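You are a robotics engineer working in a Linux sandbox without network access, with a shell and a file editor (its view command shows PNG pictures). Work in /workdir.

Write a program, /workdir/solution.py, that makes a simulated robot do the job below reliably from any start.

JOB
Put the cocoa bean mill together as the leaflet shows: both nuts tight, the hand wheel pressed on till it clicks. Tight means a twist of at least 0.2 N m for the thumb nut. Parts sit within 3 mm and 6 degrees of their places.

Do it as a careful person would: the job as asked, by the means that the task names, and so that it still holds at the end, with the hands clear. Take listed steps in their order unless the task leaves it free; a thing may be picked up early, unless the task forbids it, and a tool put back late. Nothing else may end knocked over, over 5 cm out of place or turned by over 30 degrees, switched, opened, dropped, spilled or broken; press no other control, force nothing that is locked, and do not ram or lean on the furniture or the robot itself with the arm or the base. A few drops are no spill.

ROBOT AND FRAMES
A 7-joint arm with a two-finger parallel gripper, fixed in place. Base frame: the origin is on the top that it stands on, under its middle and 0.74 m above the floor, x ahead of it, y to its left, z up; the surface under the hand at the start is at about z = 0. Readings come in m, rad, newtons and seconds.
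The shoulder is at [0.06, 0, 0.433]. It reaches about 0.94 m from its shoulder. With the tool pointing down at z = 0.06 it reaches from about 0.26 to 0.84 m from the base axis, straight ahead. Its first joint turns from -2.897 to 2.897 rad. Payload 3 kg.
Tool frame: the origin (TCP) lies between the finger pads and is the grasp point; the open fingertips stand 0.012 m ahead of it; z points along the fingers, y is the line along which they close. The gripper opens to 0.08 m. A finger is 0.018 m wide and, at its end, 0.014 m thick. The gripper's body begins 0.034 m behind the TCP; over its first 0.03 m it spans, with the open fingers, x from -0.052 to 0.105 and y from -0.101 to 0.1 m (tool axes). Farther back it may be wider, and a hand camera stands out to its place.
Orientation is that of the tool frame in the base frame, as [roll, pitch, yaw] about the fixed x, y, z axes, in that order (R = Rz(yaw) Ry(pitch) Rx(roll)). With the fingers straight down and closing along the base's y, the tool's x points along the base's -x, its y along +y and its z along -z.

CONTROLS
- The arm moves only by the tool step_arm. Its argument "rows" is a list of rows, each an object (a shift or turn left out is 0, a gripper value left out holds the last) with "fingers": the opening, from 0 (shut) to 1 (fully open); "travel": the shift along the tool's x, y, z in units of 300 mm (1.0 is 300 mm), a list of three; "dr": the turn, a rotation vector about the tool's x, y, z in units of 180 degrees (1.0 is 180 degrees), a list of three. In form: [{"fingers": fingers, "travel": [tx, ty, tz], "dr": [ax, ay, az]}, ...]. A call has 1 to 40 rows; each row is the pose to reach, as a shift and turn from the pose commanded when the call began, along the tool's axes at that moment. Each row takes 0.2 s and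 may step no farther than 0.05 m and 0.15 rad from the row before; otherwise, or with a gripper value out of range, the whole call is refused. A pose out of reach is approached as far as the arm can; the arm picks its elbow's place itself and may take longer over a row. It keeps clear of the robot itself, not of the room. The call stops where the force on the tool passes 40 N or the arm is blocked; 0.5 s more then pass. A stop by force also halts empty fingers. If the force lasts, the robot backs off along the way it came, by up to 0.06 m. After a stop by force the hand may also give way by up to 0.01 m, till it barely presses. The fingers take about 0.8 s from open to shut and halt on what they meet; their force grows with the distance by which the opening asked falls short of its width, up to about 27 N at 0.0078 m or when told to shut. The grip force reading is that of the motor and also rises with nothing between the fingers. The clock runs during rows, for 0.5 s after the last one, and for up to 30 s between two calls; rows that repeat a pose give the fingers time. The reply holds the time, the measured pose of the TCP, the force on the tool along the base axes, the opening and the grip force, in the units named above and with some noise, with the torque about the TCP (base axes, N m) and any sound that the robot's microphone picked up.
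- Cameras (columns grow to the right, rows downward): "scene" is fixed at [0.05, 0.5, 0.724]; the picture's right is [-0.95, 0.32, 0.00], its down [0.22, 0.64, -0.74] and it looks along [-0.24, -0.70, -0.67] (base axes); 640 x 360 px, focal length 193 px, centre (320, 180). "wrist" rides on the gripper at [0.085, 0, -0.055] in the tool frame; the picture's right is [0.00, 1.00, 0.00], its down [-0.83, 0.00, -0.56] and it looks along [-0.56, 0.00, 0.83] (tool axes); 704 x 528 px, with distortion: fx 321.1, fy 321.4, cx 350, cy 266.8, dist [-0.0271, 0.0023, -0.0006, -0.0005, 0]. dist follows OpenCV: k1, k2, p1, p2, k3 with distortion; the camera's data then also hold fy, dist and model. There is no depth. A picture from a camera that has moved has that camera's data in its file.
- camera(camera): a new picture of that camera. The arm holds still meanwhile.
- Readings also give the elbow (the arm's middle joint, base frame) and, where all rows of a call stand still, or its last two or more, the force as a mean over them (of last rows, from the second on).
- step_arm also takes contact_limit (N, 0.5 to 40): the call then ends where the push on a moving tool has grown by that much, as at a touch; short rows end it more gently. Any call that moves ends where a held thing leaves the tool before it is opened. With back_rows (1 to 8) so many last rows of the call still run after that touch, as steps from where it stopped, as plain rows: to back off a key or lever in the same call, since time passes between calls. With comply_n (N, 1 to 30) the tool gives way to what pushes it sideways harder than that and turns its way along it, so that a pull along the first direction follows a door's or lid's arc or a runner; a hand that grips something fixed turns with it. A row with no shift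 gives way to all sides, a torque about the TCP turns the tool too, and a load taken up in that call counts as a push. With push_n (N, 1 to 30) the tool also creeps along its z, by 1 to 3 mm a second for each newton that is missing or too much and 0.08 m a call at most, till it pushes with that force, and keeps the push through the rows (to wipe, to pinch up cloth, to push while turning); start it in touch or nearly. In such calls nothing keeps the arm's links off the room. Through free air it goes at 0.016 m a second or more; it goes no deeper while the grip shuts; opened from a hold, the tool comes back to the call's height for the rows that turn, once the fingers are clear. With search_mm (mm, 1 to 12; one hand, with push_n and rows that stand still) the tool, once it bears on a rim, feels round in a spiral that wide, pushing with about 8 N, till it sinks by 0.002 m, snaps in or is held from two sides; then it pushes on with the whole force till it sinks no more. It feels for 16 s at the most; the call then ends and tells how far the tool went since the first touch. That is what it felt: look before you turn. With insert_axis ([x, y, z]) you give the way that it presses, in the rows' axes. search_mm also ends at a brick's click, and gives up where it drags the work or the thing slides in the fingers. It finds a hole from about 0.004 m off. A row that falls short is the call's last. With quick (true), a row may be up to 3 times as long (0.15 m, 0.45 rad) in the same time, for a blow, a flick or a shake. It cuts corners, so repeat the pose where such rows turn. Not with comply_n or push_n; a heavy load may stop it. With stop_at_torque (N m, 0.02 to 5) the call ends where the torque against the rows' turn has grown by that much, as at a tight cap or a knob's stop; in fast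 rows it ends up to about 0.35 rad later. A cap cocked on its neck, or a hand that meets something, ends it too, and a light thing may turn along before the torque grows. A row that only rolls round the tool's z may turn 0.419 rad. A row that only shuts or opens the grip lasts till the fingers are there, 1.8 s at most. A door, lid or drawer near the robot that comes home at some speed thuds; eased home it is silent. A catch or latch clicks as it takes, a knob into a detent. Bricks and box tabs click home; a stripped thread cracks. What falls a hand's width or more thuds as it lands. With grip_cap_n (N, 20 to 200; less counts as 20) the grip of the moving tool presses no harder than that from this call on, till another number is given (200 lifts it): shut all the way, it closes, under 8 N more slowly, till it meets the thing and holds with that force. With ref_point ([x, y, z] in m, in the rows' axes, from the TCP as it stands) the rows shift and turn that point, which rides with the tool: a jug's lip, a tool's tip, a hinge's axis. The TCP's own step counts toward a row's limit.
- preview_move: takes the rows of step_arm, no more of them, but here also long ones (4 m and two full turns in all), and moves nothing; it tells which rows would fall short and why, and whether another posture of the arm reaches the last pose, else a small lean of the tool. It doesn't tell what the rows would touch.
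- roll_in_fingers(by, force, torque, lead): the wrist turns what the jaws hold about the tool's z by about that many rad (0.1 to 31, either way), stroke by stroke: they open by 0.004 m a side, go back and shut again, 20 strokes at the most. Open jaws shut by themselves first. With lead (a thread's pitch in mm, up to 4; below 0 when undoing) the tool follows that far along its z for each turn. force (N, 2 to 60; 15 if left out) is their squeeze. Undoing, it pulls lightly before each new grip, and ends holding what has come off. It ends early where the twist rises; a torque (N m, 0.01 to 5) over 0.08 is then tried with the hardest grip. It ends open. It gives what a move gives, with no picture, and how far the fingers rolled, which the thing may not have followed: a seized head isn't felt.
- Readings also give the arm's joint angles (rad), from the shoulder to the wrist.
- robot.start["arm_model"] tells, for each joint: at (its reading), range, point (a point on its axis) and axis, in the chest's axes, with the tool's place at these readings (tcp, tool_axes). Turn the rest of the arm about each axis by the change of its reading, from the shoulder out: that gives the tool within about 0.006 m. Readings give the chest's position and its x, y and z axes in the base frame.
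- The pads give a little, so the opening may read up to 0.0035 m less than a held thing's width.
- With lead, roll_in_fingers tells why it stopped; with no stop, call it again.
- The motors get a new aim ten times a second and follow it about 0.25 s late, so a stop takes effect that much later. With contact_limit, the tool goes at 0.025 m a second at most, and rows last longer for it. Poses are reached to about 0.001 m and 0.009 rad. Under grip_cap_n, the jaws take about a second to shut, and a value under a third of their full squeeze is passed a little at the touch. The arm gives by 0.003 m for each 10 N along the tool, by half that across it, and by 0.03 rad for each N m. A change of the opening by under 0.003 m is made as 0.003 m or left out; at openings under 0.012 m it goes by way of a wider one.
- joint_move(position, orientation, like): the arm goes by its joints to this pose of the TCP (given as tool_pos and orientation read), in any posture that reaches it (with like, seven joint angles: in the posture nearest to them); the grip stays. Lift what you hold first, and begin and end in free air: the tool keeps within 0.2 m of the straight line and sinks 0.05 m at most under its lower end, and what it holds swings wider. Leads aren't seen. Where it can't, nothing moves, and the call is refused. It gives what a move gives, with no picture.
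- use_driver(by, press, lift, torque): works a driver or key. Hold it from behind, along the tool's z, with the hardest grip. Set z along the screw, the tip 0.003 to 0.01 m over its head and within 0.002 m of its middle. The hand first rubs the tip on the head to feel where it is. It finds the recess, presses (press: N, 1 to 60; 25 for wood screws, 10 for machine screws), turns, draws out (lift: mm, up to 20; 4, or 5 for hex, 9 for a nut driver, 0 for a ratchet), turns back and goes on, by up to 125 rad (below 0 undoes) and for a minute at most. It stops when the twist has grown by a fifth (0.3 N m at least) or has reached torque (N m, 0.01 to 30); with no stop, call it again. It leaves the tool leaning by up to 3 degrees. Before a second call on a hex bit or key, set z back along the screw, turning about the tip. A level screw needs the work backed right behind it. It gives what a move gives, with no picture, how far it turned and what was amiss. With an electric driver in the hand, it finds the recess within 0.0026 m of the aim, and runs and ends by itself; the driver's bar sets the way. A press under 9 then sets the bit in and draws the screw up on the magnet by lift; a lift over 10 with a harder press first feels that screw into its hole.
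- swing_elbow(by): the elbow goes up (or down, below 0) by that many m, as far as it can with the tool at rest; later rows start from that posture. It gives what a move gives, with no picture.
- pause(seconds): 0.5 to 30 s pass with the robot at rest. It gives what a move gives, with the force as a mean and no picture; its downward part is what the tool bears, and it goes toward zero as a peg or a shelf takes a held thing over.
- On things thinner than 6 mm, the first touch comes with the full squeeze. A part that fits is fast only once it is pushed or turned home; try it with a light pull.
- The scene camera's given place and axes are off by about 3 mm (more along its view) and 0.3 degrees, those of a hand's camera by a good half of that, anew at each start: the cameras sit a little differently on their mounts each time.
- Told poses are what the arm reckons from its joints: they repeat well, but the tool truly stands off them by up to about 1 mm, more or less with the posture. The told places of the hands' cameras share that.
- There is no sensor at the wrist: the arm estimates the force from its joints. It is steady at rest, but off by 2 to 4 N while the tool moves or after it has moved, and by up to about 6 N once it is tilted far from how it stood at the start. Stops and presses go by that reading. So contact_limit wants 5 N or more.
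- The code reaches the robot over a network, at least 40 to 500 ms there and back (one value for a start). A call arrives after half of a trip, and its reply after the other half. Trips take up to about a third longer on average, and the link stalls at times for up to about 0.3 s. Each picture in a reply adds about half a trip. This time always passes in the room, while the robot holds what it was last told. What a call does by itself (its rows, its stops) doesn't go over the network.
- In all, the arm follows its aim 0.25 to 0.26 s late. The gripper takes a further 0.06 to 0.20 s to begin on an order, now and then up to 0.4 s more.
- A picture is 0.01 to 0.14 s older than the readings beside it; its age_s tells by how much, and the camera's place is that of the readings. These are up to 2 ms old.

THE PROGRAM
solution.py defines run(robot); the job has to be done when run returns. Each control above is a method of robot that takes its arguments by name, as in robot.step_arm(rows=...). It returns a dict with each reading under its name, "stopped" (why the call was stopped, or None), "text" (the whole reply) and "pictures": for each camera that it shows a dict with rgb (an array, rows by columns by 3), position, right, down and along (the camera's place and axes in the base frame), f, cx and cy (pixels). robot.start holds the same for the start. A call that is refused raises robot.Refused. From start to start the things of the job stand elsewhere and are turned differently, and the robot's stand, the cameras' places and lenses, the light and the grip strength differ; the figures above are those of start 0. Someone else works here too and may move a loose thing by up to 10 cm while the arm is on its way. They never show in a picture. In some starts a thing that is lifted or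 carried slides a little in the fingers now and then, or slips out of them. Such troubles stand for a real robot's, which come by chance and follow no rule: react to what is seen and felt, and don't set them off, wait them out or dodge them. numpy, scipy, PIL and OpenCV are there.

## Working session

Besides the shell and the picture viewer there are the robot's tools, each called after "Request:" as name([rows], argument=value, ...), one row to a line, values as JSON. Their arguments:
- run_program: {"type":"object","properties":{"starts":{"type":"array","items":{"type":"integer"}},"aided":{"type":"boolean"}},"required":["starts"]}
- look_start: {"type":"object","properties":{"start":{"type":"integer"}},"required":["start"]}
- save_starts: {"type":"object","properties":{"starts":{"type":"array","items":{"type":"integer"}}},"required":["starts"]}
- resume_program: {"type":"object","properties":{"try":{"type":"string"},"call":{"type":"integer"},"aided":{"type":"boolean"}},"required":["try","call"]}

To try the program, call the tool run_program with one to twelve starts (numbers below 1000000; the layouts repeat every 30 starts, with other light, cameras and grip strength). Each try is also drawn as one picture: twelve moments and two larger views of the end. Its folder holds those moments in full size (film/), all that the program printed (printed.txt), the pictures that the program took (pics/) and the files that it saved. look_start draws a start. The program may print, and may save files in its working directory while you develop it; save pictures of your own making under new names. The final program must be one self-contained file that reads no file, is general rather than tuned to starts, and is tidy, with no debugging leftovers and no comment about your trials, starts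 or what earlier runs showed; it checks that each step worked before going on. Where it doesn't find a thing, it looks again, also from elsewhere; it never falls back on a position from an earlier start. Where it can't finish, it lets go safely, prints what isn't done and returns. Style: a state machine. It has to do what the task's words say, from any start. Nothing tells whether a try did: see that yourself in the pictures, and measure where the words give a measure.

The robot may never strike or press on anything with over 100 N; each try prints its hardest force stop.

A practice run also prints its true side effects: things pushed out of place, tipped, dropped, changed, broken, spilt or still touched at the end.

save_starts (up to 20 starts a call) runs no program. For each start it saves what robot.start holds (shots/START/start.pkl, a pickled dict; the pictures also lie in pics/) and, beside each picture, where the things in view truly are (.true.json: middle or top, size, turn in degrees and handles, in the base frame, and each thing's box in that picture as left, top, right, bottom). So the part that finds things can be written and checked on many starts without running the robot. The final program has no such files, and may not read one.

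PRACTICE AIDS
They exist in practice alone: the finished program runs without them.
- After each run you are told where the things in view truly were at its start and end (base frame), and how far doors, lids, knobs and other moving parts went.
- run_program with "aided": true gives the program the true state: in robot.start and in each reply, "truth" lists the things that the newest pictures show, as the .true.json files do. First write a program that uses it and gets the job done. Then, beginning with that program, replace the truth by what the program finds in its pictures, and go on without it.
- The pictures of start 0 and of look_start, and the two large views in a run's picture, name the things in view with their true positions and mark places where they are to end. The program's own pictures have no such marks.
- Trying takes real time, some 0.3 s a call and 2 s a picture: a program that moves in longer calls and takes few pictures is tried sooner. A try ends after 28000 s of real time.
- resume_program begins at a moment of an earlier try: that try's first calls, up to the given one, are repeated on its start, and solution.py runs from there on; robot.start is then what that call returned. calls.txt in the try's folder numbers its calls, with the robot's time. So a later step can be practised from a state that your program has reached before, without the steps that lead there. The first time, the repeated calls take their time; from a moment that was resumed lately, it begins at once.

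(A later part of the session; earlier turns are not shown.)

```bash
cd /workdir && cat src/i_kinds.py src/j_room.py
```

```text
# --------------------------------------------------------------------------
# The kinds of parts, how each is held, and the leaflet's steps
# --------------------------------------------------------------------------

TABLE_GAP = 0.002
LEANS = np.radians(np.arange(-75, 76, 5))

# The room left beside each open finger, and what it costs to make do with that.
SLACKS = ((0.006, 0.0), (0.003, 0.6))


def pointing_down(lean):
    """The tool's attitude as it shuts along y and leans about that line. A lean above 0 raises the camera."""
    return turn(X_AXIS, np.pi) @ turn(Y_AXIS, lean)


def leaning(poses):
    """How far tools lean from pointing straight down, in rad."""
    return np.arccos(np.clip(-poses[..., 2, 2], -1, 1))


class Grasps:
    """Grasps of a part where it lies, all at one opening.

    `works` are the tool's poses and `lies` the part's, as the twin that each grasp is told for. `helds` are the part's
    poses in the tool's axes once the fingers have shut.
    """

    def __init__(self, works, lies, helds, costs, width, opening):
        self.works, self.lies, self.helds, self.costs = works, lies, helds, costs
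        self.width, self.opening = width, opening


class Hold:
    """A way to hold a part for fitting it, told for the part upright: point, width and `back` in mm, angles in degrees.

    The fingers shut either side of the point along a level line; `back` draws the tool back along its own axis.
    """

    def __init__(self, point, closing, width, lean=0, cost=0.0, back=0.0):
        self.tool = (shift(*np.multiply(point, MM)) @ turn(Z_AXIS, np.radians(closing + 90))
                     @ pointing_down(np.radians(lean)) @ shift(z=-back * MM))
        self.held, self.width, self.cost = inverse(self.tool), width * MM, cost

    def grasps(self, kind, pose):
        works = pose @ kind.twins @ self.tool
        works = works[(leaning(works) < 1.35) & (np.abs(works[:, 2, 1]) < 0.3)]
        helds, costs = np.tile(self.held, (len(works), 1, 1)), self.cost + 1.2 * leaning(works)
        return [Grasps(works, works @ self.held, helds, costs + extra, self.width, self.width + 2 * slack)
                for slack, extra in SLACKS if len(works)]


class Pinch:
    """Two opposite faces that serve for moving a part on the table however it lies, as the box between them (mm)."""

    TOOLS = np.array([pointing_down(lean) @ shift(x, 0, z)
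                      for lean, x, z in itertools.product(LEANS, (0, -0.005, 0.005), (0, -0.005, -0.009))])

    def __init__(self, solid, across, cost=0.0):
        low, high = solid.min(0) * MM, solid.max(0) * MM
        self.axis, self.width, self.middle, self.cost = np.eye(3)[across], (high - low)[across], (low + high) / 2, cost
        patch = np.array(list(itertools.product(*np.linspace(low, high, 7).T)))
        self.patch = patch[patch[:, across] == low[across]]

    def frames(self, kind, pose):
        """Axes between the faces with y across them and z upward, each with the part's pose as that twin."""
        twins = pose @ kind.twins
        slopes = np.abs(twins[:, 2, :3] @ self.axis)
        frames = {}
        for twin, sign in itertools.product(twins[slopes < min(0.35, slopes.min() + 0.05)], (1, -1)):
            y = sign * twin[:3, :3] @ self.axis
            x = unit(np.cross(y, Z_AXIS))
            frame = transform(apply(twin, self.middle), np.c_[x, y, np.cross(x, y)])
            frames[tuple(np.round(frame.ravel(), 4) + 0.0)] = frame, twin
        return np.reshape(list(frames.values()), (-1, 2, 1, 4, 4)).transpose(1, 0, 2, 3, 4)

    def grasps(self, kind, pose, aside):
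        """Fingers that shut at a skew to the faces, or `aside` of their middle, draw the part into line."""
        frames, twins = self.frames(kind, pose)
        square = (frames @ self.TOOLS).reshape(-1, 4, 4)
        lies = np.repeat(twins, len(self.TOOLS), 1).reshape(-1, 4, 4)
        back = np.linalg.inv(lies)
        skews = np.radians((0, -15, 15, -30, 30) if kind.axis is None else (0,))
        for skew, (slack, extra) in itertools.product(skews if len(frames) else (), SLACKS):
            opening = self.width / np.cos(skew) + 0.018 * np.tan(abs(skew)) + 2 * (slack + abs(aside))
            if opening > WIDEST:
                continue
            body = gripper(opening)
            works = (frames @ turn(Z_AXIS, skew) @ shift(y=aside) @ self.TOOLS).reshape(-1, 4, 4)
            lifts = np.maximum(0, TABLE_GAP - body.lowest(works))[:, None] * Z_AXIS
            works, helds = displaced(works, lifts), np.linalg.inv(back @ displaced(square, lifts))
            x, _, z = (helds[:, :3, :3] @ self.patch.T + helds[:, :3, 3:]).transpose(1, 0, 2)
            cover = np.mean((np.abs(x) < 0.0078) & (z > -0.007) & (z < 0.0108), 1)
            good = cover > 0.25
            if good.any():
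                good[good] = kind.walls.clearance(body, back[good] @ works[good]) > MM
            if good.any():
                costs = (self.cost + extra + 1.7 * abs(skew) + 2 * (1 - cover) + 2 * leaning(works)
                         + 20 * np.linalg.norm(helds[:, :3, :3] @ self.middle + helds[:, :3, 3], axis=1))
                yield Grasps(works[good], lies[good], helds[good], costs[good], self.width, opening)


def about(axis, count):
    return [turn(axis, 2 * np.pi * i / count) for i in range(count)]


class Kind:
    """`twins` are the turns that leave a part as it looks, and `axis` is the one about which it is round."""

    def __init__(self, name, shape, twins, holds=(), pinches=(), axis=None, walls=None):
        self.name, self.shape, self.twins, self.axis = name, shape, np.array(twins), axis
        self.holds, self.pinches = sorted(holds, key=lambda hold: hold.cost), pinches
        self.walls = shape.boxes if walls is None else walls
        hull = ConvexHull(shape.corners - shape.centre)
        planes = np.unique(np.round(hull.equations, 6), axis=0)
        self.tips, self.faces = shape.corners[hull.vertices], planes[:, :3] / -planes[:, 3:]

    def settled(self, ups):
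        """What points up once the part has toppled from attitudes in which the given directions of it point up.

        It falls on to the face that the plumb line from its centre passes through, again and again.
        """
        following = np.argmax(self.faces @ self.faces.T, 1)
        for _ in range(3):
            following = following[following]
        return -unit(self.faces)[following[np.argmin(ups @ self.faces.T, -1)]]

    def tilt(self, ups):
        """How far the part is from upright when the given directions of it point up."""
        return np.arccos(np.clip(np.max(ups @ self.twins[:, 2, :3].T, -1), -1, 1))

    def at_rest(self, pose):
        """The pose in which the part ends on the table when it is let go at a pose."""
        lie = righting(pose[:3, :3] @ self.settled(pose[2, :3])) @ transform(rot=pose[:3, :3]) @ shift(*-self.shape.centre)
        return shift(*apply(pose, self.shape.centre)[:2], -apply(lie, self.tips)[:, 2].min()) @ lie

    def stencil_for(self, up):
        lie = righting(up) @ shift(*-self.shape.centre)
        alike = np.sum(self.twins[:, :3, :3] @ up @ up > 0.999) if self.axis is None else 1
        turns = 0.0 if self.axis is not None and abs(self.axis @ up) > 0.99 else 2 * np.pi / alike
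        return Stencil(self.shape, shift(z=-apply(lie, self.tips)[:, 2].min()) @ lie, turns)

    def stencils(self):
        """One for each way in which the part is likely to come to rest, upright first."""
        ends = self.settled(unit(np.random.default_rng(0).normal(size=(2000, 3))))
        if self.axis is Z_AXIS:
            ends = np.c_[np.zeros(len(ends)), np.hypot(ends[:, 0], ends[:, 1]), ends[:, 2]]
        ups, up = [], Z_AXIS
        while len(ends):
            alike = np.max(ends @ (self.twins[:, :3, :3] @ up).T, 1) > 0.997
            if not ups or alike.sum() > 25:
                ups.append(up)
            ends = ends[~alike]
            up = ends[0] if len(ends) else None
        return [self.stencil_for(up) for up in ups]

    def nearest_twin(self, goal, pose):
        """The pose nearest to `pose` in which the part looks as it does at `goal`."""
        twins = goal @ self.twins
        best = twins[np.argmax(np.einsum('nab,ab->n', twins[:, :3, :3], pose[:3, :3]))]
        if self.axis is not None:
            best = best @ turn(self.axis, rotvec_of(inverse(best) @ pose) @ self.axis)
        return best


def oblong_pinches(height):
    """For a bearing block or a clamp bar."""
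    return ([Pinch(box(-8, 8, -8, 8, 0, height), across) for across in (0, 2)]
            + [Pinch(box(-7, 7, -33, 33, 0, min(height, 15)), 1), Pinch(box(-8, 8, 20, 33, 0, height), 0, 0.8),
               Pinch(box(-8, 8, 26, 33, 0, height), 2, 0.8)])


def leaning_holds(point, closing, width, leans=(-10, 10, -20, 20, 30), cost=0.0):
    return [Hold(point, closing, width, lean, cost + 0.02 * abs(lean)) for lean in leans]


HALF_TURN = about(Z_AXIS, 2)
ROLLS = about(X_AXIS, 72)
BAR_FLIPS = [shift(z=0.006) @ flip @ shift(z=-0.006) for flip in about(X_AXIS, 2)]
ROLLER_PINCHES = [Pinch(box(-8, 8, -17.8, 17.8, -2, 2), 1)]

BLOCKS = Kind('bearing block', BLOCK, HALF_TURN, leaning_holds((0, 0, 18), 0, 16, (0, -10, 10, -20, 20, 30)),
              oblong_pinches(18))
BARS = Kind('clamp bar', BAR, [a @ b for a in BAR_FLIPS for b in HALF_TURN],
            [Hold((0, 0, 15.5), 0, 16)] + leaning_holds((0, 0, 17.3), 0, 16, cost=0.3), oblong_pinches(12))
NUTS = Kind('thumb nut', NUT, about(Z_AXIS, 36), [Hold((0, 0, 16.5), 0, 26.6)],
            [Pinch(box(-13.3, 13.3, 0, 0, 4, 15), 0)], Z_AXIS)
DRIVE = Kind('drive roller', DRIVE_ROLLER, ROLLS, [Hold((0, 0, 0), closing, 49.6, back=21.5) for closing in (0, 180)],
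             ROLLER_PINCHES, X_AXIS)
IDLE = Kind('idle roller', IDLE_ROLLER, [a @ b for a in ROLLS for b in HALF_TURN], [Hold((0, 0, 0), 0, 49.6, back=21.5)],
            ROLLER_PINCHES, X_AXIS)
WHEELS = Kind('hand wheel', WHEEL, about(Z_AXIS, 24),
              [Hold((0, 0, 22), 0, 57.5, lean, cost) for lean, cost in ((30, 0), (45, 0), (15, 0.4), (0, 1.5), (-20, 2.5))]
              + [Hold((0, 0, 25), 0, 57.5, 53, 0.3, back=3), Hold((0, 0, 28.7), 0, 57.5, 60, 0.6, back=5.5)],
              [Pinch(box(-28.75, 28.75, 0, 0, 16, 27), 0), Pinch(box(-12, 12, 0, 0, 0, 12), 0, 0.3),
               Pinch(box(-6, 6, 17, 27, 15.8, 29), 2, 0.8)], Z_AXIS)
HOPPERS = Kind('bean hopper', HOPPER, HALF_TURN,
               leaning_holds((0, 0, 105), 90, 11.6, (0, -10, 10, -20, 20, -30, 30, -45, 45)),
               [Pinch(box(x - 7, x + 7, -5.8, 5.8, 99, 107.2), 1, abs(x) / 25) for x in (0, 20)]
               + [Pinch(box(-33.5, 33.5, y - 7, y + 7, 94, 100.5), 0, 1.5) for y in (0, 38)]
               + [Pinch(box(x - 7, x + 7, 42.3, 45, z, z + 14), 1, 1.0)
                  for x, z in ((0, 0), (-34, 0), (34, 0), (-34, 25), (34, 25))], walls=HOPPER_WALLS)
PANS = Kind('nib pan', PAN, [np.eye(4)], [Hold((0, -62.5, 19.5), 180, 17.2, lean) for lean in (-10, 0, -20)],
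            [Pinch(box(-8.6, 8.6, -69.5, -55, 8, 26.3), across) for across in (0, 2)]
            + [Pinch(box(x - 1.2, x + 1.2, y - 7, y + 7, 17, 29.8), 0, 1.0) for x in (-40, 40) for y in (-25, 0, 25)]
            + [Pinch(box(x - 7, x + 7, y - 1.2, y + 1.2, 17, 29.8), 1, 1.0) for x in (-25, 25) for y in (-46.6, 46.6)],
            walls=PAN_WALLS)
RESTS = Kind('roller rest', REST, HALF_TURN)
MILLS = Kind('frame', FRAME, HALF_TURN)


class Step:
    """A part and its seat in the mill's axes (mm).

    The part goes in against `way`, carried `raised` over its seat. It first meets the mill `entry` out from the
    seat. The fingers bring it up to `short` from there, or `slack` more. `aiming` and `securing` name the states
    that come before and after that.
    """

    def __init__(self, name, kind, seat, way, entry, short=0, slack=3, raised=0, rot=None,
                 aiming='line_up', securing='release'):
        self.name, self.kind, self.way, self.aiming, self.securing = name, kind, way, aiming, securing
        self.entry, self.short, self.slack = entry * MM, short * MM, slack * MM
        self.seat = transform(np.multiply(seat, MM), rot)
        self.aim = shift(z=raised * MM) @ self.seat
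        self.tries = 0


def leaflet_steps():
    def on_studs(name, kind, level, **options):
        return [Step('%s %s' % (side, name), kind, (x, 0, level), Z_AXIS, STUD_TOP - level, **options)
                for side, x in (('left', -STUD_X), ('right', STUD_X))]

    return (on_studs('bearing block', BLOCKS, WALL_TOP, slack=20)
            + [Step('drive roller', DRIVE, (0, -ROLLER_Y, ROLLER_Z), Z_AXIS, 12),
               Step('idle roller', IDLE, (0, ROLLER_Y, ROLLER_Z), Z_AXIS, 12)]
            + on_studs('clamp bar', BARS, WALL_TOP + 18, slack=14)
            + on_studs('thumb nut', NUTS, WALL_TOP + 30, short=8, securing='tighten')
            + [Step('hand wheel', WHEELS, (64, -ROLLER_Y, ROLLER_Z), X_AXIS, 17, slack=20, securing='press_on',
                    rot=rotation(Y_AXIS * np.pi / 2)),
               Step('bean hopper', HOPPERS, (0, 0, 44), Z_AXIS, 43),
               Step('nib pan', PANS, (0, 1, 5.6), -Y_AXIS, 106, short=58, slack=6, raised=2.5,
                    aiming='level', securing='leave_halfway')])




# --------------------------------------------------------------------------
# What is known of the table
# --------------------------------------------------------------------------

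def slab(top):
    return Boxes.around([box(-3000, 3000, -3000, 3000, -300, top / MM)])


# The table's far corner, the walls and the floor (the mill's axes): neither the hand nor the search goes there.
OUT_OF_BOUNDS = Shape({BLACK: [box(470, 725, 240, 440, 0, 120), box(-2000, 2000, 437, 900, 0, 2000),
                               box(722, 1200, -2000, 2000, 0, 2000), box(-2000, 2000, -2000, -398, -2, -1),
                               box(-2000, -715, -2000, 2000, -2, -1)]})
LEAFLET_BOXES = Boxes.joined([
    Boxes.around([box(-213, 213, 0, 80, 0, 300)]).moved(shift(y=-0.0985) @ turn(X_AXIS, -0.47)),
    Boxes.around([box(-213, 213, 15, 100, 0, 268), box(-213, 213, -30, 15, 0, 120)])])

# The room that the hand needs to bring the wheel and the pan to the mill.
LANES = Boxes.around([box(60, 240, -70, 40, 0, 100), box(-40, 40, -200, -50, 0, 100)])

# The slots of the roller rest, in its axes.
REST_SLOTS = [turn(Z_AXIS, yaw) @ shift(0, y, 0.027) for yaw in (0, np.pi) for y in (-0.033, 0.033)]


class Thing:
    def __init__(self, kind, pose):
        self.kind, self.pose = kind, pose

    @property
    def middle(self):
        return apply(self.pose, self.kind.shape.centre)


class Room:
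    """The mill's frame, the leaflet, the parts that are on the mill, the things that lie loose, and bare table."""

    def __init__(self):
        self.mill = self.leaflet = None
        self.fitted, self.loose = [], []
        self.bare = np.zeros((0, 3))

    def of_kind(self, kind):
        return [thing for thing in self.loose if thing.kind is kind]

    def mill_solids(self):
        return [(FRAME, self.mill)] + [(t.kind.shape, t.pose) for t in self.fitted]

    def solids(self, without=None):
        """All that can hide things in a picture, as (shape, pose)."""
        return (self.mill_solids() + [(t.kind.shape, t.pose) for t in self.loose if t is not without]
                + [(STAND, np.eye(4)), (OUT_OF_BOUNDS, self.mill), (LEAFLET, self.leaflet)])

    def hides(self, point, eyes):
        """For each eye, whether something stands between it and the point."""
        return np.any([shape.cast(apply(inverse(pose), point), (eyes - point) @ pose[:3, :3])[0] < 1
                       for shape, pose in self.solids()], 0)

    def obstacles(self, without=(), level=0.0, mill=True):
        """What the arm has to keep clear of, with all below a level. An unseen leaflet could be anywhere."""
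        if self.leaflet is None:
            return Boxes.joined([STAND.boxes, slab(LEAFLET.high[2])])
        things = [thing for thing in self.loose + self.fitted * mill if thing not in without]
        fixed = [slab(level), STAND.boxes, OUT_OF_BOUNDS.boxes.moved(self.mill), LEAFLET_BOXES.moved(self.leaflet)]
        return Boxes.joined(fixed + [FRAME.boxes.moved(self.mill)] * mill
                            + [t.kind.shape.boxes.moved(t.pose) for t in things])


class Finder:
    """Finds things in a set of pictures. `known` is what else is there, as (shape, pose)."""

    LEAFLET_FOOT = shift(y=0.0965)

    def __init__(self, views):
        self.views = [view for view in views if view is not None]
        self.charts = [Chart(view) for view in self.views]

    def matches(self, kind, stencil, known, count):
        """Things where a stencil matches, each with its score, the best first."""
        found = [match for chart in self.charts for match in chart.without(known).search(stencil, count)]
        return [(score, Thing(kind, pose)) for score, pose in sorted(found, key=lambda match: -match[0])]

    def upright(self, kind, known, count=1, least=0.72):
        """Up to `count` poses of upright things of a kind, the best first."""
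        poses = []
        for score, thing in self.matches(kind, kind.stencils[0], known, 45):
            fresh = all(gap(thing.pose, other)[0] > 0.018 for other in poses)
            if score > least and fresh and len(poses) < count:
                fit = fit_shape(kind.shape, thing.pose, self.views, reaches=(3, 2, 2), others=known)
                if fit.score > 0.3:
                    poses.append(fit.pose)
        return poses

    def leads(self, kind, known):
        """Points at which a thing of a kind may be lying in one way or another, the likeliest first."""
        found = [match for stencil in kind.stencils for match in self.matches(kind, stencil, known, 12)]
        points = []
        for score, thing in sorted(found, key=lambda match: -match[0]):
            if score > 0.62 and all(np.linalg.norm(thing.middle - point) > kind.shape.radius for point in points):
                points.append(thing.middle)
        return points

    def identify(self, kind, near, known):
        """The pose of a thing near a point, by the way of lying that close pictures bear out best; or None."""
        fits = []
        for stencil in kind.stencils:
            things = [thing for _, thing in self.matches(kind, stencil, known, 12)
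                      if np.linalg.norm(thing.middle - near) < kind.shape.radius + 0.02]
            for thing, quarter in itertools.product(things[:2], range(int(np.ceil(stencil.turns / 1.58)) or 1)):
                axes = shift(*thing.middle)
                seed = axes @ turn(Z_AXIS, quarter * np.pi / 2) @ inverse(axes) @ thing.pose
                fits.append(fit_shape(kind.shape, seed, self.views, FLAT, (7, 4, 2.5, 1.5), known, axes))
        best = max(fits, key=Fit.evidence, default=None)
        return best.pose if best is not None and best.score > 0.32 else None

    def bare_table(self, mill):
        """Points round the mill at which the pictures show nothing but wood."""
        points = apply(mill, list(itertools.product(np.arange(-0.5, 0.51, 0.02), np.arange(-0.3, 0.15, 0.02), [0])))
        wood = [cv2.blur(chart.layers[..., WOOD], (41, 41)).take(chart.cells(np.zeros((1, 3)), points)[0] // 8)
                for chart in self.charts]
        return points[np.max(wood + [np.zeros(len(points))], 0) > 0.88]

    def leaflet(self, mill):
        """The leaflet, which faces one of the mill's long sides, or None."""
        stencil = Stencil(LEAFLET, self.LEAFLET_FOOT, keep=lambda points: points[:, 1] < 0.03)
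        grid = itertools.product((0, np.pi), np.arange(-0.2, 0.2, 0.02), np.arange(0.13, 0.31, 0.012),
                                 np.arange(-0.3, 0.3, 0.05))
        poses = [mill @ turn(Z_AXIS, side) @ flat_pose(x, y, yaw) for side, x, y, yaw in grid]
        places = np.array([place_of(pose) for pose in poses])
        known = [(FRAME, mill), (STAND, np.eye(4))]
        score, pose = max((chart.without(known).polish(stencil, places, 0.02) for chart in self.charts),
                          key=lambda match: match[0])
        return pose if score > 0.7 else None

    def on_rest(self, kind, rest, known):
        """Like upright, for a roller in one of the rest's slots. Its brass tip tells the drive roller."""
        def brass(slot):
            tip = np.c_[np.linspace(0.064, 0.074, 6), np.zeros(6), np.full(6, slot[2, 3] + 0.002)]
            return max((chart.layers.take(chart.cells(np.array([place_of(slot)]), tip) + BRASS).mean()
                        for chart in self.charts), default=0)

        slots = [rest @ slot for slot in REST_SLOTS]
        slots = [slot for slot in slots if all(gap(slot, pose)[0] > 0.02 for _, pose in known)]
        if kind is DRIVE:
            slots = [slot for slot in sorted(slots, key=brass)[-1:] if brass(slot) > 0.2]
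        fits = [fit_shape(kind.shape, slot, self.views, (0.002, 0.001, 0, 0, 0, 0.01), (3, 2, 2), known, axes=slot)
                for slot in slots]
        return [fit.pose for fit in sorted(fits, key=lambda fit: fit.score)[-1:] if fit.score > 0.35]
```

```bash
cd /workdir && cat src/k_plan.py src/e_find.py
```

```text
# --------------------------------------------------------------------------
# Choosing how to take a part and where to bring it
# --------------------------------------------------------------------------

PARKING_SLACK = 0.004
LEANING_TOOLS = np.array([pointing_down(lean) for lean in LEANS])


def releases(kind, helds, width):
    """For each way of holding a part and each of LEANS: the tool's height for setting it down, and the cost.

    A part that does not end upright costs most; it also costs to let it topple or fall the last bit.
    """
    parts = LEANING_TOOLS @ helds[:, None]
    ups = parts[..., 2, :3]
    part_depth = -np.min(ups @ kind.tips.T, -1) - parts[..., 2, 3]
    hand_depth = TABLE_GAP - gripper(width + 2 * PARKING_SLACK).lowest(LEANING_TOOLS)
    drop, ends = np.maximum(0, hand_depth - part_depth), kind.settled(ups)
    tilt, fall = kind.tilt(ends), np.arccos(np.clip(np.sum(ends * ups, -1), -1, 1))
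    lie = maximum_filter1d(np.where(tilt < 0.1, 0, 4 + 2 * tilt), 5, mode='nearest')
    return part_depth + drop, np.where(drop < 0.015, lie + 150 * drop + fall + 0.6 * np.abs(LEANS), np.inf)


class Plan:
    """A thing to move: the Reach for taking it, how the fingers then hold it, and the Reach for putting it down."""

    def __init__(self, thing, grasps, take):
        self.thing, self.take, self.put, self.to_mill, self.setbacks = thing, take, None, False, 0
        self.held, self.width, self.opening = grasps.helds[take.index], grasps.width, grasps.opening


class Chooser:
    """Weighs the grasps of a part by how well the arm gets to them, on the table and at the mill."""

    HOVER = 0.03
    NO_TABLE = -1.0
    ASIDES = (0.0, 0.011, 0.022)

    def __init__(self, arm, room):
        self.arm, self.room = arm, room
        self.spoilt = []

    def misgivings(self, works):
        """What it costs to try working poses that are like ones that have failed; after two failures, too much."""
        failures = sum(np.linalg.norm((works - pose)[:, :3] * (0.02, 0.02, 0.02, 1), axis=(1, 2)) < 0.008
                       for pose in self.spoilt)
        return np.where(failures < 2, 3.0 * failures, np.inf)

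    def taking(self, thing, groups, without=()):
        """The best Plan for taking a thing by any of the groups of grasps, from above or along the fingers; or None."""
        without, boxes, best = [thing, *without], thing.kind.shape.boxes, None
        obstacles, around = self.room.obstacles(without), self.room.obstacles(without, self.NO_TABLE)
        least = min(around.clearance(boxes, thing.pose[None])[0] - MM, 2 * MM)
        for grasps in groups:
            planner = Planner(self.arm, gripper(grasps.opening), obstacles)
            load = Load(boxes, np.broadcast_to(thing.pose, grasps.works.shape), around, least, thing.kind.walls, grasps.lies)
            for leads, extra in ((Z_AXIS, 0.0), (-grasps.works[:, :3, 2], 1.0)):
                costs = grasps.costs + extra + self.misgivings(grasps.works)
                costs[costs > (np.inf if best is None else best.take.cost - 0.5)] = np.inf
                take = planner.reach(grasps.works, costs, self.HOVER * leads, load, 1.5 * MM)
                if take is not None and (best is None or take.cost < best.take.cost):
                    best = Plan(thing, grasps, take)
        return best

    def fitting(self, step, thing, hold, without=()):
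        """The best Reach for fitting a part in a hold, or None."""
        room, without = self.room, [thing, *without]
        way = room.mill[:3, :3] @ step.way
        parts = shift(*(step.short * way)) @ room.mill @ step.aim @ step.kind.twins
        works = parts @ hold.tool
        costs = np.where(leaning(works) < 1.65, 0.6 * leaning(works), np.inf) + self.misgivings(works)
        load = Load(step.kind.shape.boxes, parts, room.obstacles(without, self.NO_TABLE, False), MM, step.kind.walls)
        planner = Planner(self.arm, gripper(hold.width + 2 * RELEASE_SLACK), room.obstacles(without))
        return planner.reach(works, costs, (step.entry - step.short + 0.012) * way, load, 0.3 * MM)

    def pushing(self, step, thing):
        """The best Reach for pushing a part home by its near end with an edge of the shut fingers, or None."""
        end = self.room.mill @ step.seat @ shift(0, step.kind.shape.low[1], 0.013)
        works, costs = [], []
        for tilt, quarter in itertools.product(np.radians(np.arange(15, 76, 1.5)), range(4)):
            tool = turn(X_AXIS, tilt) @ turn(Z_AXIS, quarter * np.pi / 2) @ pointing_down(0)
            tips = apply(tool, oblong(9, 13, 12) * MM)
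            works.append(end @ shift(*-tips[np.argsort(tips[:, 1])[2:]].mean(0)) @ tool)
            costs.append(abs(tilt - 0.4) + (quarter % 2 == 0))
        works, obstacles = np.array(works), self.room.obstacles([thing])
        lead = (step.short + step.slack + 0.003) * self.room.mill[:3, :3] @ step.way
        load = Load(Boxes.around(fingers(0)), works, obstacles, MM)
        return Planner(self.arm, gripper(0), obstacles).reach(works, np.array(costs), lead, load, 0.3 * MM)

    def free_spots(self, thing, count=5):
        """Places on bare table, at an easy reach and well away from all else, each with its cost."""
        spots, around = self.room.bare, self.room.obstacles([thing], self.NO_TABLE)
        room = Boxes.joined([around, LANES.moved(self.room.mill)]).distances(spots + 0.06 * Z_AXIS).min(1)
        cost = (25 * np.maximum(0, 0.14 - room) + 30 * (np.linalg.norm(spots, axis=1) - 0.52) ** 2
                + 2 * np.linalg.norm(spots - thing.middle, axis=1))
        cost[around.distances(spots).min(1) < thing.kind.shape.radius + 0.015] = np.inf
        for _ in range(count):
            if np.isfinite(cost).any():
                spot = spots[cost.argmin()]
                yield spot, cost.min()
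                cost[np.linalg.norm(spots - spot, axis=1) < 0.07] = np.inf

    def parking(self, thing, held, width, holds=()):
        """The best Reach for setting a held part down, or None. If it ends upright, one of the holds gets at it."""
        kind, works, costs = thing.kind, [], []
        (heights,), (prices,) = releases(kind, held[None], width)
        for (spot, cost), yaw, i in itertools.product(self.free_spots(thing), np.arange(16) * np.pi / 8,
                                                      np.flatnonzero(prices < prices.min() + 2)):
            tool = flat_pose(0, 0, yaw, heights[i]) @ LEANING_TOOLS[i]
            works.append(shift(*(spot - apply(tool @ held, kind.shape.centre))[:2]) @ tool)
            costs.append(cost + 2 * prices[i])
        works, costs = np.reshape(works, (-1, 4, 4)), np.array(costs)
        planner = Planner(self.arm, gripper(min(WIDEST, width + 2 * PARKING_SLACK)), self.room.obstacles([thing]))
        load = Load(kind.shape.boxes, works @ held, self.room.obstacles([thing], self.NO_TABLE), 0.005, kind.walls)
        for _ in range(10):
            put = planner.reach(works, costs, self.HOVER * Z_AXIS, load, MM)
            if put is None:
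                return None
            after = Thing(kind, kind.at_rest(put.work @ held))
            if (not holds or kind.tilt(after.pose[2, :3]) > 0.1
                    or any(self.taking(after, hold.grasps(kind, after.pose), [thing]) for hold in holds[:2])):
                return put
            costs[np.abs(works[:, :3, 1] - put.work[:3, 1]).max(1) < 0.01] = np.inf
        return None

    @staticmethod
    def pinches(thing, aside):
        """The groups of grasps for moving a thing, with the cost of setting it down again added."""
        for pinch, offset in itertools.product(thing.kind.pinches, {aside, -aside}):
            for grasps in pinch.grasps(thing.kind, thing.pose, offset):
                helds, index = np.unique(np.round(grasps.helds, 4) + 0.0, axis=0, return_inverse=True)
                grasps.costs = grasps.costs + 2 * releases(thing.kind, helds, grasps.width)[1].min(1)[index.ravel()]
                yield grasps

    def moving(self, thing, holds=()):
        """The best Plan for bringing a thing to a better place on the table or nearer to upright, or None."""
        for aside in self.ASIDES:
            plan = self.taking(thing, self.pinches(thing, aside))
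            if plan is not None:
                plan.put = self.parking(thing, plan.held, plan.width, holds)
                if plan.put is not None:
                    return plan
        return None

    def usable_holds(self, step, thing, without=()):
        """The holds in which a part can be brought to its seat."""
        return (hold for hold in step.kind.holds if self.fitting(step, thing, hold, without) is not None)

    def direct(self, step):
        """The best Plan for taking a step's part straight to its seat, or None."""
        best, best_cost = None, np.inf
        for hold, thing in itertools.product(step.kind.holds, self.room.of_kind(step.kind)):
            plan = self.taking(thing, hold.grasps(thing.kind, thing.pose)) if hold.cost + 0.5 < best_cost else None
            if plan is not None and plan.take.cost < best_cost:
                plan.put, plan.to_mill = self.fitting(step, thing, hold), True
                if plan.put is not None and plan.take.cost + plan.put.cost < best_cost:
                    best, best_cost = plan, plan.take.cost + plan.put.cost
        return best

    def detour(self, step):
        """The best Plan for taking a step's part to a better place, or None."""
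        holds = {thing: list(self.usable_holds(step, thing)) for thing in self.room.of_kind(step.kind)}
        plans = [self.moving(thing, holds[thing]) for thing in holds if holds[thing]]
        return min(filter(None, plans), key=lambda plan: plan.take.cost, default=None)

    def clearing(self, step):
        """A Plan for taking away a part that keeps the hand from a step's part or from its seat, or None."""
        for thing in self.room.of_kind(step.kind):
            groups = [grasps for aside in self.ASIDES for grasps in self.pinches(thing, aside)]

            def is_free(without):
                return (any(self.usable_holds(step, thing, without))
                        and any(self.taking(thing, [grasps], without) for grasps in groups))

            blocking = [t for t in self.room.loose if t is not thing and t.kind not in (RESTS, DRIVE, IDLE)]
            blocking.sort(key=lambda t: -t.kind.shape.radius)
            if is_free(blocking):
                for other in list(blocking):
                    if is_free([t for t in blocking if t is not other]):
                        blocking.remove(other)
                plan = next(filter(None, map(self.moving, blocking)), None)
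                if plan is not None:
                    return plan
        return None
# --------------------------------------------------------------------------
# Finding things that stand on the table
# --------------------------------------------------------------------------

# Each hue's stretch in (log red/green, log green/blue), measured from the table's wood.
HUES = {WOOD: ((-0.09, -0.17), (0.06, 0.1)), STEEL: ((-0.35, -0.5), (-0.27, -0.4)), BRASS: ((-0.2, 0.24), (-0.03, 0.8)),
        RED: ((0.15, -0.43), (0.85, -0.3)), GREEN: ((-0.5, -0.33), (-0.95, -0.15))}


def colour_shares(view):
    """For each pixel, how far it has each of the colours: (rows, columns, 6)."""
    level = np.log(cv2.GaussianBlur(view.rgb.astype(np.float32), (0, 0), 0.8) + 4)
    hue = level[..., :2] - level[..., 1:]
    wooden = (hue[..., 0] > 0.2) & (hue[..., 1] > 0.3) & (hue[..., 1] < 0.75) & view.free
    wood = np.median(level[wooden], 0) if wooden.mean() > 0.02 else np.log([160, 112, 65], dtype=np.float32)
    hue -= wood[:2] - wood[1:]
    shares = np.zeros(hue.shape[:2] + (6,), np.float32)
    for colour, (a, b) in HUES.items():
        along, off = np.subtract(b, a, dtype=np.float32), hue - np.float32(a)
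        off -= np.clip(off @ along / (along @ along), 0, 1)[..., None] * along
        shares[..., colour] = np.exp(-np.linalg.norm(off, axis=2) / 0.03)
    shares /= shares.sum(2, keepdims=True) + 1e-30
    light = level[..., 1] - wood[1]
    shares[..., BLACK] = shares[..., STEEL] * np.clip((0.25 - light) / 0.4, 0, 1)
    shares[..., STEEL] *= np.clip((light + 0.75) / 0.35, 0, 1)
    return shares


def colour_match(shape, pose, view, others):
    """How far the pixels at which a shape should show have its colours, from 0 to 1."""
    corners = np.clip(view.project(apply(pose, shape.corners)), 0, (view.width, view.height))
    pixels = np.stack(np.meshgrid(*np.linspace(corners.min(0), corners.max(0), 30).T), -1).reshape(-1, 2)
    rays = view.rays(pixels)
    casts = [s.cast(apply(inverse(p), view.eye), rays @ p[:3, :3]) for s, p in [(shape, pose), *others]]
    depths, colours = np.array([cast[0] for cast in casts]), casts[0][2]
    own = np.isfinite(depths[0]) & (depths.argmin(0) == 0) & view.shows(pixels)
    columns, rows = pixels[own].astype(int).T
    return colour_shares(view)[rows, columns, colours[own]].mean() if own.any() else 0.0


class Stencil:
    """Spots and edges that a shape shows from above when it lies in a given way."""

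    def __init__(self, shape, lie, turns=2 * np.pi, keep=lambda points: points[:, 2] > -1):
        """`lie` is the shape's pose on the table; it looks the same after every `turns` rad about the vertical."""
        self.lie, self.turns = lie, turns
        corners, back = apply(self.lie, shape.corners), inverse(self.lie)
        low, high = corners.min(0)[:2] - 0.012, corners.max(0)[:2] + 0.012
        grid = np.stack(np.meshgrid(*(np.arange(a, b, 0.002) for a, b in zip(low, high)), [0.0]), -1)[:, :, 0]
        top = np.array([0, 0, 30.0])
        depth, _, colours = shape.cast(apply(back, top), (grid.reshape(-1, 3) - top) @ back[:3, :3].T)
        hit = np.isfinite(depth)
        spots = grid.reshape(-1, 3) + np.where(hit, 1 - depth, 0)[:, None] * top
        outside = cv2.distanceTransform((~hit).reshape(grid.shape[:2]).astype(np.uint8), cv2.DIST_L2, 3).ravel()
        colours = np.where(hit, colours, np.where((outside > 2.2) & (outside < 5), WOOD, -1))
        colours[~keep(spots)] = -1
        main = np.bincount(colours[colours > WOOD]).argmax()
        chosen, weights = [], []
        for colour in np.unique(colours[colours >= 0]):
            own = np.flatnonzero(colours == colour)
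            count = min(len(own), 70 if colour in (WOOD, main) else 15)
            chosen.append(np.random.default_rng(0).choice(own, count, replace=False))
            weights.append(np.full(count, (1.0 if colour in (WOOD, main) else min(0.6, len(own) / 50)) / count))
        chosen, weights = np.concatenate(chosen), np.concatenate(weights)
        self.main, self.spots, self.colours, self.weights = main, spots[chosen], colours[chosen], weights / weights.sum()
        self.radius = np.linalg.norm(self.spots[:, :2], axis=1).max()
        ends, share, _ = shape.edge_samples(apply(back, top + (0.01, 0.02, 0)), self.radius / 14)
        a, b = corners[ends[:, 0]], corners[ends[:, 1]]
        points = a + share[:, None] * (b - a)
        level = (np.abs(unit(b - a)[:, 2]) < 0.9) & keep(points)
        self.edges, self.normals = points[level], np.arctan2(b[level, 0] - a[level, 0], a[level, 1] - b[level, 1])


class Chart:
    """A view laid flat on the table, as colour shares and edge directions."""

    CELL, REACH = 0.002, 1.5

    def __init__(self, view):
        self.view = view
        self.size = int(2 * min(self.REACH * view.eye[2], 0.6) / self.CELL)
        self.origin = view.eye[:2] - self.size * self.CELL / 2
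        axis = np.arange(self.size) * self.CELL
        points = np.stack(np.meshgrid(self.origin[0] + axis, self.origin[1] + axis, [0.0]), -1)[:, :, 0]
        pixels = view.project(points)
        seen = view.shows(pixels) & (unit(points - view.eye) @ view.pose[:3, 2] > 0.55)
        shares = colour_shares(view)
        shares = np.dstack([view.sample(pixels, np.ascontiguousarray(shares[..., i:i + 3])) for i in (0, 3)])
        flat = np.log(view.sample(pixels) + 10)
        dx, dy = (cv2.Sobel(flat, cv2.CV_32F, *order) / 8 for order in ((1, 0), (0, 1)))
        doubled = np.dstack([np.sum(dx * dx - dy * dy, 2), np.sum(2 * dx * dy, 2)])
        doubled /= np.linalg.norm(doubled, axis=2, keepdims=True) + 0.006
        self.layers = np.dstack([shares, cv2.GaussianBlur(doubled, (0, 0), 0.8)]) * seen[..., None]
        self.layers[[0, -1]] = self.layers[:, [0, -1]] = 0

    def cast_down(self, points):
        """The cells on which points appear."""
        eye = self.view.eye
        scale = eye[2] / np.maximum(eye[2] - points[..., 2:], 0.01)
        return (eye[:2] + (points[..., :2] - eye[:2]) * scale - self.origin) / self.CELL

    def without(self, things):
        """A copy in which the given (shape, pose) pairs are blanked."""
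        blank = np.zeros((self.size, self.size), np.uint8)
        for shape, pose in things:
            for piece in shape.pieces:
                cells = self.cast_down(apply(pose, piece))
                cv2.fillConvexPoly(blank, cv2.convexHull(np.round(cells).astype(np.int32)), 1)
        chart = copy.copy(self)
        chart.layers = self.layers.copy()
        chart.layers[blank > 0] = np.eye(8)[WOOD] * 0.7
        return chart

    def cells(self, places, points):
        """Where in the flattened layers points fall when they are put at each of the places (x, y, yaw)."""
        eye = self.view.eye
        scale = (eye[2] / np.maximum(eye[2] - points[:, 2], 0.01) / self.CELL).astype(np.float32)
        weights = np.c_[places[:, :2] - eye[:2], np.cos(places[:, 2]), np.sin(places[:, 2])].astype(np.float32)
        x, y, one, nil = points[:, 0], points[:, 1], np.ones(len(points)), np.zeros(len(points))
        column, row = (np.clip(weights @ (np.float32(terms) * scale) + (self.size / 2 + 0.5), 0, self.size - 1)
                       .astype(np.int32) for terms in ([one, nil, x, -y], [nil, one, y, x]))
        return (row * self.size + column) * 8

    def colour_scores(self, stencil, places, thin=1):
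        weights = np.float32(stencil.weights[::thin] / stencil.weights[::thin].sum())
        return self.layers.take(self.cells(places, stencil.spots[::thin]) + stencil.colours[::thin]) @ weights

    def scores(self, stencil, places):
        """How well the stencil matches at the places, up to about 1."""
        cells, angle = self.cells(places, stencil.edges), np.float32(2 * (stencil.normals + places[:, 2:]))
        edge = self.layers.take(cells + 6) * np.cos(angle) + self.layers.take(cells + 7) * np.sin(angle)
        return 0.65 * self.colour_scores(stencil, places) + 0.6 * edge.mean(1)

    def polish(self, stencil, places, step):
        """The best place near the given ones, which are about a step apart, as (score, pose)."""
        moves = np.array(list(itertools.product((0, -1, 1), repeat=3))) * (step, step, 1.5 * step / stencil.radius)
        scores = self.scores(stencil, places)
        for share in (0.5, 0.25, 0.12):
            places = (places[np.argsort(-scores)[:16], None] + share * moves).reshape(-1, 3)
            scores = self.scores(stencil, places)
        return scores.max(), flat_pose(*places[scores.argmax()]) @ stencil.lie

    def search(self, stencil, count=45):
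        """The likely places for a stencil, as (score, pose)."""
        step = float(np.clip(stencil.radius / 9, 0.003, 0.012))
        axis = np.arange(0, self.size * self.CELL, step)
        places = np.stack(np.meshgrid(self.origin[0] + axis, self.origin[1] + axis, [0.0]), -1).reshape(-1, 3)
        height = stencil.spots[stencil.colours == stencil.main, 2].mean()
        middle = self.cells(places, np.array([[0, 0, height]]))[:, 0] // 8
        for colour, reach, least in ((stencil.main, 0.4, 0.15), (WOOD, 1.2, 0.2)):
            size = 2 * int(reach * stencil.radius / self.CELL) + 1
            keep = cv2.blur(self.layers[..., colour], (size, size)).take(middle) > least
            places, middle = places[keep], middle[keep]
        yaws = np.arange(0, max(stencil.turns, 1e-6), 1.5 * step / stencil.radius)
        places = (places[:, None] + yaws[:, None] * Z_AXIS).reshape(-1, 3)
        found = []
        if len(places):
            batches = np.array_split(places, len(places) // 2000 + 1)
            scores = np.concatenate([self.colour_scores(stencil, batch, thin=2) for batch in batches])
            while len(found) < count and scores.max() > 0.5:
                close = np.linalg.norm(places[:, :2] - places[scores.argmax(), :2], axis=1) < 0.6 * stencil.radius
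                found.append(self.polish(stencil, places[close][np.argsort(-scores[close])[:200]], step))
                scores[close] = 0
        return found
```

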